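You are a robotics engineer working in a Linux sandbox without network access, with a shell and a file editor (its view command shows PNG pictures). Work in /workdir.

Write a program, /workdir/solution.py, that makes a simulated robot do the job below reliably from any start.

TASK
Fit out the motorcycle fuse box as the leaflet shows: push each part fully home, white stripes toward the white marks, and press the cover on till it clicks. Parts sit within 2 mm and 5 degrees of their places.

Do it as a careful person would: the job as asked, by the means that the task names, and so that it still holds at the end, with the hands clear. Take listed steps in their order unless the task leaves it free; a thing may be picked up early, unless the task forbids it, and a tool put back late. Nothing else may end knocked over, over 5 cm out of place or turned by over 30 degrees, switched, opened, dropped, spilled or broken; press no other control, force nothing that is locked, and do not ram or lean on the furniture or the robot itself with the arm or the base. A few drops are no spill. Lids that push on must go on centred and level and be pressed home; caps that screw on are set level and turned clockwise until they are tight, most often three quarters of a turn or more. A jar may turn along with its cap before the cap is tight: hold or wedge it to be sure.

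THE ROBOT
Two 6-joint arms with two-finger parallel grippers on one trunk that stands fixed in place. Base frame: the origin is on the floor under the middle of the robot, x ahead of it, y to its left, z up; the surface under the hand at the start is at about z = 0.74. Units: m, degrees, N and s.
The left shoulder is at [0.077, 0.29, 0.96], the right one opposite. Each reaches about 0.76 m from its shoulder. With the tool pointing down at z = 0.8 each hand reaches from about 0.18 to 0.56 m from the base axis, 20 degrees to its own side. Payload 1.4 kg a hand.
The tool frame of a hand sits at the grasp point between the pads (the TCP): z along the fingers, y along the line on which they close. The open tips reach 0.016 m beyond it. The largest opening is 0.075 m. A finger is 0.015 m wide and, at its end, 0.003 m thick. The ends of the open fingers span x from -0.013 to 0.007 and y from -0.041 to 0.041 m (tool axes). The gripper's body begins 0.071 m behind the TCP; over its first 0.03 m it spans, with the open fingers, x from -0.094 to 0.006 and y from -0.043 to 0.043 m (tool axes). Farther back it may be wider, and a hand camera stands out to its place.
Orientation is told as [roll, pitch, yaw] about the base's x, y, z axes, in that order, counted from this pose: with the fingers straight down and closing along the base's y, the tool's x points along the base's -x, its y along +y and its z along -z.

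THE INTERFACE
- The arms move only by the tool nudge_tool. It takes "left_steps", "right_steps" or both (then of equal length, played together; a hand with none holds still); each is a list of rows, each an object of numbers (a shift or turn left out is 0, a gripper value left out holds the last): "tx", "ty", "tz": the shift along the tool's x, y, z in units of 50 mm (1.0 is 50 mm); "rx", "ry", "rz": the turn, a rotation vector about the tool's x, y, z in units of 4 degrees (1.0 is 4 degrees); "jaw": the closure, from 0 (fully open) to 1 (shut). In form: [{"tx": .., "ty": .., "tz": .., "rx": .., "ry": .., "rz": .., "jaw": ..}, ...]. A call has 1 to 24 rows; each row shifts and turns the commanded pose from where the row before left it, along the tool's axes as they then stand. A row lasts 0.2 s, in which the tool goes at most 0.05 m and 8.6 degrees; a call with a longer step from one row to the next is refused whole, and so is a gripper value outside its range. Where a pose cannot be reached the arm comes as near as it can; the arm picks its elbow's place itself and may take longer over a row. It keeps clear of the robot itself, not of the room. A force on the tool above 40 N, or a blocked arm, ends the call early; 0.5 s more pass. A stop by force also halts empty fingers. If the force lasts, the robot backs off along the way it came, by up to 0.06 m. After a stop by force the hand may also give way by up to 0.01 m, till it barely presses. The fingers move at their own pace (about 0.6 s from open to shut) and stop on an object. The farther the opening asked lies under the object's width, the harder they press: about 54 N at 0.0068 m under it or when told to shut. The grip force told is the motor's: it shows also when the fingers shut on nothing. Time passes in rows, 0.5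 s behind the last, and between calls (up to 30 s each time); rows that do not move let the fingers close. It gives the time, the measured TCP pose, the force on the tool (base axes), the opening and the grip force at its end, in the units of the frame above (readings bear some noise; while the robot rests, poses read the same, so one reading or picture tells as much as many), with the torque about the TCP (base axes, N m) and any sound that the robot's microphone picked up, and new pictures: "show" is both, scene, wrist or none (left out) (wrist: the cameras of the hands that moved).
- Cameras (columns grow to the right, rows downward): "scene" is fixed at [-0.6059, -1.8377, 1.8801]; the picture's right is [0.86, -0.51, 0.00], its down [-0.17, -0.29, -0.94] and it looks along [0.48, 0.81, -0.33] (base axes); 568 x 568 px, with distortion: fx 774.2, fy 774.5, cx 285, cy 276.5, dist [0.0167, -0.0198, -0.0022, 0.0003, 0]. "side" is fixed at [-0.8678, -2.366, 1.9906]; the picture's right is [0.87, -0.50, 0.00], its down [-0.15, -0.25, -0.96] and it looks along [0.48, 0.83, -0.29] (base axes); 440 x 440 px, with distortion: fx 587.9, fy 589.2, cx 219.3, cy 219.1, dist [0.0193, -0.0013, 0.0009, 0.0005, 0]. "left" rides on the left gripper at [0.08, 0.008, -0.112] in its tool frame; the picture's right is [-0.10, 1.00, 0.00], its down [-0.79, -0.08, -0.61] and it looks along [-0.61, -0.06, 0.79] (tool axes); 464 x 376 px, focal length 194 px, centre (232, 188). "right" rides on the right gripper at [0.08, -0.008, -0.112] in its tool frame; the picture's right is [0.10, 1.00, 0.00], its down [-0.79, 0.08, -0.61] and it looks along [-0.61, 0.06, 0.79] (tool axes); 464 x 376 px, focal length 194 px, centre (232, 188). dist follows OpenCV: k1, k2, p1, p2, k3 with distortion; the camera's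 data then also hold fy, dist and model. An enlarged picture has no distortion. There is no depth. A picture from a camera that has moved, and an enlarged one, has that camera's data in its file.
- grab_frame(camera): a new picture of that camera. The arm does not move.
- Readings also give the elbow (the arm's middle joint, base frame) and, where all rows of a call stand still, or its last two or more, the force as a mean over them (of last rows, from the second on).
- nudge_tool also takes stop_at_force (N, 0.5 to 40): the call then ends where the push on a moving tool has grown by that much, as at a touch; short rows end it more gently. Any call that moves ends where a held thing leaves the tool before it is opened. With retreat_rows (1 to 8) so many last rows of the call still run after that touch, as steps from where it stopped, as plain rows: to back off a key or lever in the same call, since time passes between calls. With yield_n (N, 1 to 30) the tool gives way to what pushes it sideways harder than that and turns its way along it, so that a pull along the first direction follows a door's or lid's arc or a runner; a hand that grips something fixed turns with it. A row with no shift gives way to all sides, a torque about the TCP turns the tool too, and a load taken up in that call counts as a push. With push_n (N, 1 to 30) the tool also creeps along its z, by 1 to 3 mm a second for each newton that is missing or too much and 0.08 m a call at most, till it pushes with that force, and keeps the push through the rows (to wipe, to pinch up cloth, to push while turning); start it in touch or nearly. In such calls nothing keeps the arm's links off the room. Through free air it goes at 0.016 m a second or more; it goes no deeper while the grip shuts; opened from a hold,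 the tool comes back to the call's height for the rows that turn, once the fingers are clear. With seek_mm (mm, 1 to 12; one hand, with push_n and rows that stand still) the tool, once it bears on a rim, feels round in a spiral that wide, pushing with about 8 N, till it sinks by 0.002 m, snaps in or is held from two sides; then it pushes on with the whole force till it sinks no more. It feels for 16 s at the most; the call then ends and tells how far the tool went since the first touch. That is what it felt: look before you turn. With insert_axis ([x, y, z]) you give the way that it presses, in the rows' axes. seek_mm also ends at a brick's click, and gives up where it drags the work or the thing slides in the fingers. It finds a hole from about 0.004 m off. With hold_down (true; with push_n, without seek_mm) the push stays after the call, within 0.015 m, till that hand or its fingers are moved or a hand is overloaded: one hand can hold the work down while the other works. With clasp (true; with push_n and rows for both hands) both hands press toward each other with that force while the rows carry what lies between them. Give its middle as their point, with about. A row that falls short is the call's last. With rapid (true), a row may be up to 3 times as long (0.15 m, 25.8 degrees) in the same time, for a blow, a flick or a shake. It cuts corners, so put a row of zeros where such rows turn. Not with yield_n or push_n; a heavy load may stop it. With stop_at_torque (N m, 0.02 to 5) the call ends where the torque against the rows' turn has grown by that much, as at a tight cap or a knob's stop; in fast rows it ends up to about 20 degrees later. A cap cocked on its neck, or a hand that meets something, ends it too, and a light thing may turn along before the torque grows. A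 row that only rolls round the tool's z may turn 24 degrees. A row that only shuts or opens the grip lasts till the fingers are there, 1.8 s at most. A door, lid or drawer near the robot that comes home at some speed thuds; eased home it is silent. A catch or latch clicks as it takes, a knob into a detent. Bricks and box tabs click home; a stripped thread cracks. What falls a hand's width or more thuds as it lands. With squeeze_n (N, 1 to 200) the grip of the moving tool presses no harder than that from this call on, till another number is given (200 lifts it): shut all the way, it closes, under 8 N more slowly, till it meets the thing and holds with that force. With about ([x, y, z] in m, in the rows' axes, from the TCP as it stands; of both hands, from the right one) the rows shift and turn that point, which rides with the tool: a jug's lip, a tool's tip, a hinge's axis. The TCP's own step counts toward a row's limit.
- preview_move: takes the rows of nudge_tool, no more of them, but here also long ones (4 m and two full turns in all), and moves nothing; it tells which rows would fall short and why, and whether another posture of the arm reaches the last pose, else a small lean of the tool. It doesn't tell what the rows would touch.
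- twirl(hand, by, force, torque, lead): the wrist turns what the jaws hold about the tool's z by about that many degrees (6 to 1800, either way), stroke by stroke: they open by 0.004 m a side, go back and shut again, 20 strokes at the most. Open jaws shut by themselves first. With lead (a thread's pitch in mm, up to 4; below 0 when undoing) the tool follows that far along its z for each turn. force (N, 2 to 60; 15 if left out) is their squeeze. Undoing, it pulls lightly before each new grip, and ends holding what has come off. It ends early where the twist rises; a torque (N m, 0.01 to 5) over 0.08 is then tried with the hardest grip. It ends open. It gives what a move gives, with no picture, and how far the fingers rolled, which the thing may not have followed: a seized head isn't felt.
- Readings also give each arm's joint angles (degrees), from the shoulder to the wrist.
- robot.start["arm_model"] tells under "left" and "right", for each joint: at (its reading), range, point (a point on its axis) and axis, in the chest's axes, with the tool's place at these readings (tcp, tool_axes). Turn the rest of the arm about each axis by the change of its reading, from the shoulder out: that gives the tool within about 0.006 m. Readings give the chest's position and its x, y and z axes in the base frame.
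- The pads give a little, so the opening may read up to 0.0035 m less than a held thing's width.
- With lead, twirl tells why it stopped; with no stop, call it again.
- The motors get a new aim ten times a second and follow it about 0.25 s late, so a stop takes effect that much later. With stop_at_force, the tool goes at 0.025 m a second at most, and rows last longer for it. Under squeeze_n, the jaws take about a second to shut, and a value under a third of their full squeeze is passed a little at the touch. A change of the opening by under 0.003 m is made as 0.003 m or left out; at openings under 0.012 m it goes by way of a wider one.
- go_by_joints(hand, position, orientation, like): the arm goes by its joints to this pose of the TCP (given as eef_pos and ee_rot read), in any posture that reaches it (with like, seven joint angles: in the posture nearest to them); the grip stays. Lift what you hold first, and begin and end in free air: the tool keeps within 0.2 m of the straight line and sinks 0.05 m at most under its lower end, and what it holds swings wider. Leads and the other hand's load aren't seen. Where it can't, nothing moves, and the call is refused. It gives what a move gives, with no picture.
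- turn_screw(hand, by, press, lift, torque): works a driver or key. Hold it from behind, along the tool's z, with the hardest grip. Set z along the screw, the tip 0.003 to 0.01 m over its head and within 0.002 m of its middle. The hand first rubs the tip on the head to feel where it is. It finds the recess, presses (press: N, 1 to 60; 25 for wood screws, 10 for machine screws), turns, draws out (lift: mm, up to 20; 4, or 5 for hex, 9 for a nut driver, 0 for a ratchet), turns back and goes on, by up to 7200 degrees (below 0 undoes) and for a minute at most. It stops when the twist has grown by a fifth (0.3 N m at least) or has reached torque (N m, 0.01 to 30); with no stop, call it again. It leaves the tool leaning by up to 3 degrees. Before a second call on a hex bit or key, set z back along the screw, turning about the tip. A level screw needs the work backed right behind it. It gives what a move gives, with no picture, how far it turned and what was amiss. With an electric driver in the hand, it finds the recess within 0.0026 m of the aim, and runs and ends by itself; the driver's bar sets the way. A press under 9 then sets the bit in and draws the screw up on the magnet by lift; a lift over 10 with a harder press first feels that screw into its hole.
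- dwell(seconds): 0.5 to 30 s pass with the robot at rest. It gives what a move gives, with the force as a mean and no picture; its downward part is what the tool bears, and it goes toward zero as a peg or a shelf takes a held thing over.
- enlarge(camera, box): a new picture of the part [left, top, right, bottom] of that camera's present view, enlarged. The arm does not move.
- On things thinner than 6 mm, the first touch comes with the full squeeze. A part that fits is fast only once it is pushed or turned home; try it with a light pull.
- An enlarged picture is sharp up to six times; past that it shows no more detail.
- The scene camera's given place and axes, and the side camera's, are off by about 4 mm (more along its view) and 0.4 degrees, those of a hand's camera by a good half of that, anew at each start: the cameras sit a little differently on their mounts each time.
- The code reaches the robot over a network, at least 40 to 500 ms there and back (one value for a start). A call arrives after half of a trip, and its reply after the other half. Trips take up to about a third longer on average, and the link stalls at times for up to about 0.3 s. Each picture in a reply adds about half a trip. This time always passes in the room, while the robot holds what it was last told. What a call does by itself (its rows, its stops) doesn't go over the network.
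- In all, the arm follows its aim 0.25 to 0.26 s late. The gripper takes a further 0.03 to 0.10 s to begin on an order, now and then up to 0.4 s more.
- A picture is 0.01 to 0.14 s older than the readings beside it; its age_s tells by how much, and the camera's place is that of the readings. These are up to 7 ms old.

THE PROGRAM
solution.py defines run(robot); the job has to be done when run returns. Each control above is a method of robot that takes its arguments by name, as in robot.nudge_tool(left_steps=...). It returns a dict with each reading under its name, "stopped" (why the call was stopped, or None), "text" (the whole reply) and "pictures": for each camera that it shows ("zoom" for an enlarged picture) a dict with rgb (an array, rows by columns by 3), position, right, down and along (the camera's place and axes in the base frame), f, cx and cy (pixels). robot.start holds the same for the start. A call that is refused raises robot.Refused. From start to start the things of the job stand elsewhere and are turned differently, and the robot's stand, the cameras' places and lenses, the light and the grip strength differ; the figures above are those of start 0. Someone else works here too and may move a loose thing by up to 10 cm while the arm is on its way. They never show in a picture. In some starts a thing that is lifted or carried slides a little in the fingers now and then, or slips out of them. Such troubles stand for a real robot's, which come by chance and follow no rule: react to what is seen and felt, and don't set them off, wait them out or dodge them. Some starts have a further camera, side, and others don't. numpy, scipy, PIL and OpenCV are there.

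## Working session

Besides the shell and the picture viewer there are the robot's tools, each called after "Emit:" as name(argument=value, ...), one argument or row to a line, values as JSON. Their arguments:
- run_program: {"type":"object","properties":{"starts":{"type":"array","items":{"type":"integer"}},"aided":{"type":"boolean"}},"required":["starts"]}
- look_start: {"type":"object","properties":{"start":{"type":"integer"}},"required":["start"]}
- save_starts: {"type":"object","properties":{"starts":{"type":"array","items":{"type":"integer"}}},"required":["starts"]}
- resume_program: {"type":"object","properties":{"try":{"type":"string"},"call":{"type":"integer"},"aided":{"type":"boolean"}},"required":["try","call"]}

Start 0 reads:
clock: 0.0
left_eef_pos: [0.3115, 0.1252, 0.9989]
left_ee_rot: [0.0, -0.5, -0.5]
left_contact_force: [-0.4, -0.4, -0.8]
left_torque: [-0.03, 0.02, 0.02]
left_grip_width: 0.075
left_finger_force: 0.1
left_joint angles: [30.7, 15.5, 0.0, 82.5, 81.5, 90.2, 30.3]
left_elbow: [0.138, 0.2539, 1.214]
right_eef_pos: [0.2578, -0.0895, 1.0033]
right_ee_rot: [0.6, -0.1, 0.5]
right_contact_force: [-0.7, 0.1, 0.2]
right_torque: [0.02, -0.01, 0.05]
right_grip_width: 0.075
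right_finger_force: 0.1
right_joint angles: [40.9, 10.4, 0.0, 87.9, 81.2, 89.6, 40.4]
right_elbow: [0.1111, -0.2559, 1.2202]
chest position: [-0.0001, 0.0001, 0.9602]
chest axes: [[1.0, -0.0002, 0.0], [0.0002, 1.0, 0.0], [0.0, 0.0, 1.0]]
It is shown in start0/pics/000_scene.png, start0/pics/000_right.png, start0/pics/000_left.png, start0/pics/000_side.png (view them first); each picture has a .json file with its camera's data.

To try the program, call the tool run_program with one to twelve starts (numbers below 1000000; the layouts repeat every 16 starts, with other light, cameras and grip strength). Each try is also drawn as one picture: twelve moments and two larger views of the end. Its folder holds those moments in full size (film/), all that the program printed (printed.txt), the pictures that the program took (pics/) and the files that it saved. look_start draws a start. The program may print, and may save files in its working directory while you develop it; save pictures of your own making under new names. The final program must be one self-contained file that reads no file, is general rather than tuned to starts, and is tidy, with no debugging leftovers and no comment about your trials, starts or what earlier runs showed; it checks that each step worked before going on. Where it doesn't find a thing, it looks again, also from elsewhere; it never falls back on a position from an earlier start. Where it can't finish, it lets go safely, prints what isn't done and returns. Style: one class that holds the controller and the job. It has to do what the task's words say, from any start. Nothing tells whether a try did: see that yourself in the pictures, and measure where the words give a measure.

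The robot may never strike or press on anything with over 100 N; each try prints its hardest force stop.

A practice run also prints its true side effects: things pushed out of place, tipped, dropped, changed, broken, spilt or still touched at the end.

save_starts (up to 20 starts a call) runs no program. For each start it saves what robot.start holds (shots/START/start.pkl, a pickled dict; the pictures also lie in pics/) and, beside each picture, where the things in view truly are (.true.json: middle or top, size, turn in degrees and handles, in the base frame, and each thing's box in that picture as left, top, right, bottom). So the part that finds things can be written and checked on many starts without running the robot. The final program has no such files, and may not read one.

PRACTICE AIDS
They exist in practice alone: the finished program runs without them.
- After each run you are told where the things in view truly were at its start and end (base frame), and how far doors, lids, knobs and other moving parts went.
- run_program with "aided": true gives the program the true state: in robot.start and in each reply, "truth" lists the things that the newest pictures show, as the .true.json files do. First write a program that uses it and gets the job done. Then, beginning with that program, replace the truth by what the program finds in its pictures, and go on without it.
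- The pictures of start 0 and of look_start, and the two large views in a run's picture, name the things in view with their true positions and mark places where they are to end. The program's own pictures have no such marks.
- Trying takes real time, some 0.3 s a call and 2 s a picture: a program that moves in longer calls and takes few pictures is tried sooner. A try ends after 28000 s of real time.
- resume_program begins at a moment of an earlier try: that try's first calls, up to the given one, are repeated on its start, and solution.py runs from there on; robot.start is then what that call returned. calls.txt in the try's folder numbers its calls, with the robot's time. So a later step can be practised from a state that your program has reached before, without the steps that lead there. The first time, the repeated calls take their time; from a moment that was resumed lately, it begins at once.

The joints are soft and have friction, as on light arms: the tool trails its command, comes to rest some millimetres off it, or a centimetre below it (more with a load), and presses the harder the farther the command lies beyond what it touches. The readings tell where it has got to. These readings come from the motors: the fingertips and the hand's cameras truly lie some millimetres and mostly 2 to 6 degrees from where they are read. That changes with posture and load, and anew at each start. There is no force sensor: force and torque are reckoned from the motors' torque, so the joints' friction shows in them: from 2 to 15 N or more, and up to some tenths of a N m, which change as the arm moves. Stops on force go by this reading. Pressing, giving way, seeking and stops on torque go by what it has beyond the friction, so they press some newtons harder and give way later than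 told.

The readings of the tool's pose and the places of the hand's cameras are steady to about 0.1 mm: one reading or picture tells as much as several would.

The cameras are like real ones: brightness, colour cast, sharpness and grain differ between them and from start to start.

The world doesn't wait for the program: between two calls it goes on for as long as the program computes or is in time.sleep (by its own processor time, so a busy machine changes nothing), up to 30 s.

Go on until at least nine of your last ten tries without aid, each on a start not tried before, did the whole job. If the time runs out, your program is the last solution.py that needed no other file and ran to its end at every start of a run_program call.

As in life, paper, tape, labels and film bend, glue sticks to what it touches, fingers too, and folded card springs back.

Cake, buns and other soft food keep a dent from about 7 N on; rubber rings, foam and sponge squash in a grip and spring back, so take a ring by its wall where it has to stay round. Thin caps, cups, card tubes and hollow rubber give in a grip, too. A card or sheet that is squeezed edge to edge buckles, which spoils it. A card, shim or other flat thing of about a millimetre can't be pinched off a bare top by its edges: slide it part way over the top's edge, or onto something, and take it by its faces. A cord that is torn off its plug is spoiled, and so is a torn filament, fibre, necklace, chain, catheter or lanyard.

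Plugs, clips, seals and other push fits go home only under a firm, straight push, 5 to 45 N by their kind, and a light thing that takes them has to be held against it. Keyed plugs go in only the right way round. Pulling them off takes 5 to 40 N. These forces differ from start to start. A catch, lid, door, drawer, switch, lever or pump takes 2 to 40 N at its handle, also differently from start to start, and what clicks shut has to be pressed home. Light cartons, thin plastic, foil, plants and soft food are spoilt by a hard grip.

```bash
cd /workdir; ls -laR . | head -50; cat start0/pics/*.json; nproc; free -g; python3 -V
```

```text
.:
total 16
drwxr-xr-x  4 agent agent 4096 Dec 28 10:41 .
drwxr-xr-x 22 root  root  4096 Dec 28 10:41 ..
drwxr-xr-x  2 agent agent 4096 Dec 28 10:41 pics
drwxr-xr-x  3 agent agent 4096 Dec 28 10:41 start0

./pics:
total 8
drwxr-xr-x 2 agent agent 4096 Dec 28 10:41 .
drwxr-xr-x 4 agent agent 4096 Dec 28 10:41 ..

./start0:
total 12
drwxr-xr-x 3 agent agent 4096 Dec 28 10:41 .
drwxr-xr-x 4 agent agent 4096 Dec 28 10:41 ..
drwxr-xr-x 2 agent agent 4096 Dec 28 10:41 pics

./start0/pics:
total 1192
drwxr-xr-x 2 agent agent   4096 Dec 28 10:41 .
drwxr-xr-x 3 agent agent   4096 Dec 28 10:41 ..
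-rw-r--r-- 1 agent agent    197 Jan  1  1970 000_left.json
-rw-r--r-- 1 agent agent 266946 Jan  1  1970 000_left.png
-rw-r--r-- 1 agent agent    199 Jan  1  1970 000_right.json
-rw-r--r-- 1 agent agent 245266 Jan  1  1970 000_right.png
-rw-r--r-- 1 agent agent    278 Jan  1  1970 000_scene.json
-rw-r--r-- 1 agent agent 425011 Jan  1  1970 000_scene.png
-rw-r--r-- 1 agent agent    277 Jan  1  1970 000_side.json
-rw-r--r-- 1 agent agent 252757 Jan  1  1970 000_side.png
{"position": [0.2316, 0.1343, 1.11], "right": [0.1052, 0.9944, -0.0009], "down": [0.7809, -0.082, 0.6193], "along": [0.6159, -0.0658, -0.7851], "f": 194.5, "cx": 232.0, "cy": 188.0, "age_s": 0.029}{"position": [0.1776, -0.0995, 1.1152], "right": [-0.1074, 0.9942, 0.0087], "down": [0.7847, 0.0794, 0.6147], "along": [0.6105, 0.0728, -0.7887], "f": 194.5, "cx": 232.0, "cy": 188.0, "age_s": 0.025}{"position": [-0.6059, -1.8377, 1.8801], "right": [0.859, -0.5119, 0.0], "down": [-0.1713, -0.2874, -0.9424], "along": [0.4824, 0.8095, -0.3346], "f": 774.2, "cx": 285.0, "cy": 276.5, "fy": 774.5, "dist": [0.0167, -0.0198, -0.0022, 0.0003, 0], "model": "radial", "age_s": 0.078}{"position": [-0.8678, -2.366, 1.9906], "right": [0.8673, -0.4977, 0.0], "down": [-0.1461, -0.2546, -0.9559], "along": [0.4758, 0.8291, -0.2936], "f": 587.9, "cx": 219.3, "cy": 219.1, "fy": 589.2, "dist": [0.0193, -0.0013, 0.0009, 0.0005, 0], "model": "radial", "age_s": 0.069}2
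               total        used        free      shared  buff/cache   available
Mem:               3           0           3           0           0           3
Swap:              0           0           0
Python 3.13.15
```

View /workdir/start0/pics/000_scene.png

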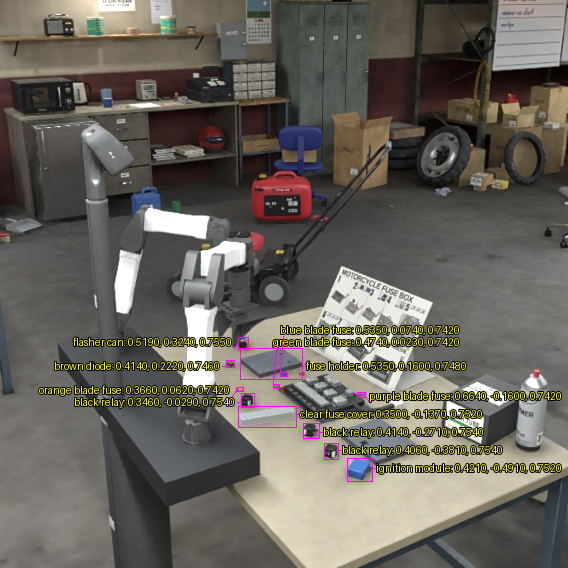

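View /workdir/start0/pics/000_right.png

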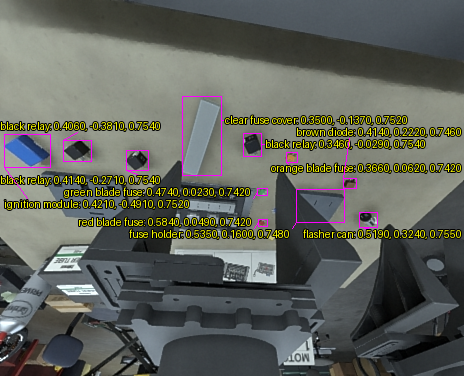

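View /workdir/start0/pics/000_left.png

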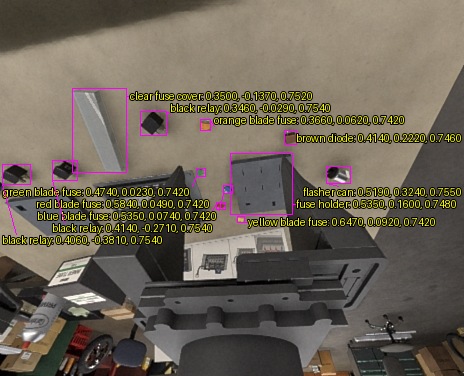

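View /workdir/start0/pics/000_side.png

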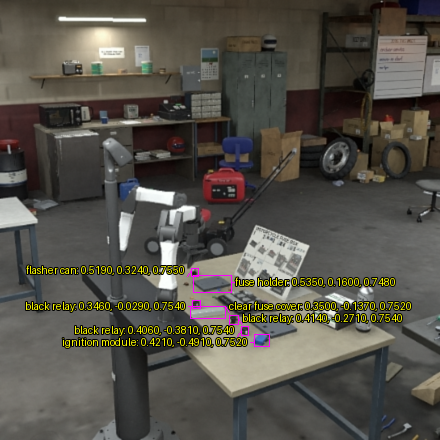

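Emit:
save_starts(
  starts=[0,1,2,3,4,5,6,7,8,9,10,11,12,13,14,15],
)

```text
shots/0: start.pkl, pics/000_scene.true.json, pics/000_right.true.json, pics/000_left.true.json, pics/000_side.true.json
shots/1: start.pkl, pics/000_scene.true.json, pics/000_right.true.json, pics/000_left.true.json, pics/000_side.true.json
shots/2: start.pkl, pics/000_scene.true.json, pics/000_right.true.json, pics/000_left.true.json, pics/000_side.true.json
shots/3: start.pkl, pics/000_scene.true.json, pics/000_right.true.json, pics/000_left.true.json, pics/000_side.true.json
shots/4: start.pkl, pics/000_scene.true.json, pics/000_right.true.json, pics/000_left.true.json, pics/000_side.true.json
shots/5: start.pkl, pics/000_scene.true.json, pics/000_right.true.json, pics/000_left.true.json, pics/000_side.true.json
shots/6: start.pkl, pics/000_scene.true.json, pics/000_right.true.json, pics/000_left.true.json, pics/000_side.true.json
shots/7: start.pkl, pics/000_scene.true.json, pics/000_right.true.json, pics/000_left.true.json, pics/000_side.true.json
shots/8: start.pkl, pics/000_scene.true.json, pics/000_right.true.json, pics/000_left.true.json, pics/000_side.true.json
shots/9: start.pkl, pics/000_scene.true.json, pics/000_right.true.json, pics/000_left.true.json, pics/000_side.true.json
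shots/10: start.pkl, pics/000_scene.true.json, pics/000_right.true.json, pics/000_left.true.json, pics/000_side.true.json
shots/11: start.pkl, pics/000_scene.true.json, pics/000_right.true.json, pics/000_left.true.json, pics/000_side.true.json
shots/12: start.pkl, pics/000_scene.true.json, pics/000_right.true.json, pics/000_left.true.json, pics/000_side.true.json
shots/13: start.pkl, pics/000_scene.true.json, pics/000_right.true.json, pics/000_left.true.json, pics/000_side.true.json
shots/14: start.pkl, pics/000_scene.true.json, pics/000_right.true.json, pics/000_left.true.json, pics/000_side.true.json
shots/15: start.pkl, pics/000_scene.true.json, pics/000_right.true.json, pics/000_left.true.json, pics/000_side.true.json
```

Emit:
look_start(
  start=1,
)

```text
clock: 0.0
left_eef_pos: [0.301, 0.1475, 0.9963]
left_ee_rot: [-0.1, -0.5, -0.6]
left_contact_force: [0.7, 0.5, 0.0]
left_torque: [-0.03, 0.0, 0.02]
left_grip_width: 0.075
left_finger_force: 0.0
left_joint angles: [28.3, 10.9, 0.0, 88.8, 79.8, 90.2, 27.7]
left_elbow: [0.1221, 0.2669, 1.2189]
right_eef_pos: [0.3065, -0.1393, 0.9964]
right_ee_rot: [0.0, -0.7, 0.4]
right_contact_force: [-0.2, -0.1, 1.3]
right_torque: [0.01, -0.02, 0.02]
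right_grip_width: 0.075
right_finger_force: 0.0
right_joint angles: [29.2, 12.7, 0.0, 86.6, 80.1, 90.4, 28.8]
right_elbow: [0.128, -0.2619, 1.2181]
chest position: [0.0, -0.0001, 0.96]
chest axes: [[1.0, -0.0002, 0.0], [0.0002, 1.0, 0.0], [0.0, 0.0, 1.0]]
head pan, tilt: [0.9, 58.9]
pictures: runs/002_start1/pics/000_scene.png, runs/002_start1/pics/000_right.png, runs/002_start1/pics/000_left.png, runs/002_start1/pics/000_side.png
```

```bash
cd /workdir; ls -R shots/0 runs; cat shots/0/pics/000_scene.true.json; echo; python3 -c "
import pickle
s=pickle.load(open('shots/0/start.pkl','rb'))
for k,v in s.items():
    if k=='pictures':
        for c,p in v.items(): print(c,{a:(b if a!='rgb' else b.shape) for a,b in p.items()})
    else: print(k,':',v)
"; pip list 2>/dev/null
```

```text
runs:
002_start1

runs/002_start1:
pics

runs/002_start1/pics:
000_left.json
000_left.png
000_right.json
000_right.png
000_scene.json
000_scene.png
000_side.json
000_side.png

shots/0:
pics
start.pkl

shots/0/pics:
000_left.json
000_left.png
000_left.true.json
000_right.json
000_right.png
000_right.true.json
000_scene.json
000_scene.png
000_scene.true.json
000_side.json
000_side.png
000_side.true.json
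{"time_s": 0.0, "things": [{"name": "red blade fuse", "centre": [0.584, 0.049, 0.742], "size": [0.005, 0.019, 0.019], "yaw": 146.0, "tilt": 88, "foot_top_z": [0.739, 0.745]}, {"name": "green blade fuse", "centre": [0.474, 0.023, 0.742], "size": [0.005, 0.019, 0.019], "yaw": 66.0, "tilt": 88, "foot_top_z": [0.739, 0.745], "box": [273, 384, 279, 388]}, {"name": "blue blade fuse", "centre": [0.535, 0.074, 0.742], "size": [0.005, 0.019, 0.019], "yaw": -63.0, "tilt": 88, "foot_top_z": [0.739, 0.745], "box": [280, 372, 287, 376]}, {"name": "orange blade fuse", "centre": [0.366, 0.062, 0.742], "size": [0.005, 0.019, 0.019], "yaw": 164.0, "tilt": 88, "foot_top_z": [0.739, 0.745], "box": [236, 387, 243, 391]}, {"name": "yellow blade fuse", "centre": [0.647, 0.092, 0.742], "size": [0.005, 0.019, 0.019], "yaw": 160.0, "tilt": 88, "foot_top_z": [0.739, 0.745]}, {"name": "purple blade fuse", "centre": [0.664, -0.16, 0.742], "size": [0.005, 0.019, 0.019], "yaw": -157.0, "tilt": 88, "foot_top_z": [0.739, 0.745], "box": [357, 392, 365, 397]}, {"name": "black relay", "centre": [0.346, -0.029, 0.754], "size": [0.028, 0.028, 0.036], "yaw": 33.0, "tilt": 90, "foot_top_z": [0.74, 0.768], "box": [241, 393, 254, 407]}, {"name": "black relay", "centre": [0.414, -0.271, 0.754], "size": [0.028, 0.028, 0.036], "yaw": -54.0, "tilt": 90, "foot_top_z": [0.74, 0.768], "box": [303, 423, 319, 438]}, {"name": "black relay", "centre": [0.406, -0.381, 0.754], "size": [0.028, 0.028, 0.036], "yaw": 33.0, "tilt": 90, "foot_top_z": [0.74, 0.768], "box": [324, 443, 338, 459]}, {"name": "flasher can", "centre": [0.519, 0.324, 0.755], "size": [0.03, 0.03, 0.044], "yaw": -34.0, "tilt": 90, "foot_top_z": [0.736, 0.774], "box": [238, 337, 248, 349]}, {"name": "ignition module", "centre": [0.421, -0.491, 0.752], "size":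 [0.054, 0.024, 0.052], "yaw": -148.0, "tilt": 90, "foot_top_z": [0.74, 0.764], "box": [347, 458, 372, 481]}, {"name": "brown diode", "centre": [0.414, 0.222, 0.746], "size": [0.02, 0.013, 0.025], "yaw": 95.0, "tilt": 90, "foot_top_z": [0.74, 0.753], "box": [226, 360, 234, 367]}, {"name": "clear fuse cover", "centre": [0.35, -0.137, 0.752], "size": [0.159, 0.035, 0.024], "yaw": -13.0, "tilt": 0, "foot_top_z": [0.74, 0.764], "box": [238, 406, 296, 427]}, {"name": "fuse holder", "centre": [0.535, 0.16, 0.748], "size": [0.13, 0.16, 0.016], "yaw": -90.0, "tilt": 0, "foot_top_z": [0.74, 0.756], "box": [240, 348, 302, 379]}]}
stopped : None
text : clock: 0.0
left_eef_pos: [0.3115, 0.1252, 0.9989]
left_ee_rot: [0.0, -0.5, -0.5]
left_contact_force: [-0.4, -0.4, -0.8]
left_torque: [-0.03, 0.02, 0.02]
left_grip_width: 0.075
left_finger_force: 0.1
left_joint angles: [30.7, 15.5, 0.0, 82.5, 81.5, 90.2, 30.3]
left_elbow: [0.138, 0.2539, 1.214]
right_eef_pos: [0.2578, -0.0895, 1.0033]
right_ee_rot: [0.6, -0.1, 0.5]
right_contact_force: [-0.7, 0.1, 0.2]
right_torque: [0.02, -0.01, 0.05]
right_grip_width: 0.075
right_finger_force: 0.1
right_joint angles: [40.9, 10.4, 0.0, 87.9, 81.2, 89.6, 40.4]
right_elbow: [0.1111, -0.2559, 1.2202]
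chest position: [-0.0001, 0.0001, 0.9602]
chest axes: [[1.0, -0.0002, 0.0], [0.0002, 1.0, 0.0], [0.0, 0.0, 1.0]]
clock : 0.0
left_eef_pos : [0.3115, 0.1252, 0.9989]
left_ee_rot : [0.0, -0.5, -0.5]
left_contact_force : [-0.4, -0.4, -0.8]
left_torque : [-0.03, 0.02, 0.02]
left_grip_width : 0.075
left_finger_force : 0.1
left_joint angles : [30.7, 15.5, 0.0, 82.5, 81.5, 90.2, 30.3]
left_elbow : [0.138, 0.2539, 1.214]
right_eef_pos : [0.2578, -0.0895, 1.0033]
right_ee_rot : [0.6, -0.1, 0.5]
right_contact_force : [-0.7, 0.1, 0.2]
right_torque : [0.02, -0.01, 0.05]
right_grip_width : 0.075
right_finger_force : 0.1
right_joint angles : [40.9, 10.4, 0.0, 87.9, 81.2, 89.6, 40.4]
right_elbow : [0.1111, -0.2559, 1.2202]
chest position : [-0.0001, 0.0001, 0.9602]
chest axes : [[1.0, -0.0002, 0.0], [0.0002, 1.0, 0.0], [0.0, 0.0, 1.0]]
scene {'position': array([-0.6059, -1.8377,  1.8801]), 'right': array([ 0.859 , -0.5119,  0.    ]), 'down': array([-0.1713, -0.2874, -0.9424]), 'along': array([ 0.4824,  0.8095, -0.3346]), 'f': 774.2, 'cx': 285.0, 'cy': 276.5, 'fy': 774.5, 'dist': array([ 0.0167, -0.0198, -0.0022,  0.0003,  0.    ]), 'model': 'radial', 'age_s': 0.078, 'rgb': (568, 568, 3)}
right {'position': array([ 0.1776, -0.0995,  1.1152]), 'right': array([-0.1074,  0.9942,  0.0087]), 'down': array([0.7847, 0.0794, 0.6147]), 'along': array([ 0.6105,  0.0728, -0.7887]), 'f': 194.5, 'cx': 232.0, 'cy': 188.0, 'age_s': 0.025, 'rgb': (376, 464, 3)}
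left {'position': array([0.2316, 0.1343, 1.11  ]), 'right': array([ 1.052e-01,  9.944e-01, -9.000e-04]), 'down': array([ 0.7809, -0.082 ,  0.6193]), 'along': array([ 0.6159, -0.0658, -0.7851]), 'f': 194.5, 'cx': 232.0, 'cy': 188.0, 'age_s': 0.029, 'rgb': (376, 464, 3)}
side {'position': array([-0.8678, -2.366 ,  1.9906]), 'right': array([ 0.8673, -0.4977,  0.    ]), 'down': array([-0.1461, -0.2546, -0.9559]), 'along': array([ 0.4758,  0.8291, -0.2936]), 'f': 587.9, 'cx': 219.3, 'cy': 219.1, 'fy': 589.2, 'dist': array([ 0.0193, -0.0013,  0.0009,  0.0005,  0.    ]), 'model': 'radial', 'age_s': 0.069, 'rgb': (440, 440, 3)}
arm_model : {'left': {'at': [30.75, 15.51, 0.0, 82.5, 81.55, 90.23, 30.26], 'range': [[-148.0, 173.0], [-88.0, 118.0], [0.0, 0.0], [2.0, 175.0], [-88.0, 88.0], [2.0, 178.0], [-118.0, 118.0]], 'point': [[0.06, 0.3, -0.0409], [0.0772, 0.2898, 0.0], [0.0772, 0.2898, 0.0], [0.1378, 0.2537, 0.2544], [0.3535, 0.1254, 0.2797], [0.388, 0.1049, 0.206], [0.3543, 0.1251, 0.1704]], 'axis': [[0.0, 0.0, -1.0], [0.5113, 0.8594, 0.0], [0.0, 0.0, 0.0], [0.5113, 0.8594, 0.0], [0.5113, 0.8594, 0.0], [0.8594, -0.5112, 0.0077], [-0.0087, 0.0006, 1.0]], 'slides': [False, False, False, False, False, False, False], 'tcp': [0.3115, 0.1254, 0.039], 'tool_axes': [[-0.9999, 0.0085, -0.0087], [0.0085, 1.0, -0.0005], [0.0087, -0.0006, -1.0]]}, 'right': {'at': [40.89, 10.42, 0.0, 87.88, 81.23, 89.62, 40.38], 'range': [[-148.0, 173.0], [-88.0, 118.0], [0.0, 0.0], [2.0, 175.0], [-88.0, 88.0], [2.0, 178.0], [-118.0, 118.0]], 'point': [[0.06, -0.3, -0.0409], [0.0751, -0.2869, 0.0], [0.0751, -0.2869, 0.0], [0.1112, -0.2556, 0.2596], [0.301, -0.0913, 0.2837], [0.3313, -0.065, 0.21], [0.3016, -0.0905, 0.1744]], 'axis': [[0.0, 0.0, 1.0], [-0.6546, 0.756, 0.0], [0.0, 0.0, 0.0], [-0.6546, 0.756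, 0.0], [-0.6546, 0.756, 0.0], [-0.7559, -0.6546, -0.0083], [0.0019, 0.0105, -0.9999]], 'slides': [False, False, False, False, False, False, False], 'tcp': [0.2578, -0.0895, 0.0433], 'tool_axes': [[-1.0, -0.009, -0.002], [-0.009, 0.9999, 0.0105], [0.0019, 0.0105, -0.9999]]}}
```

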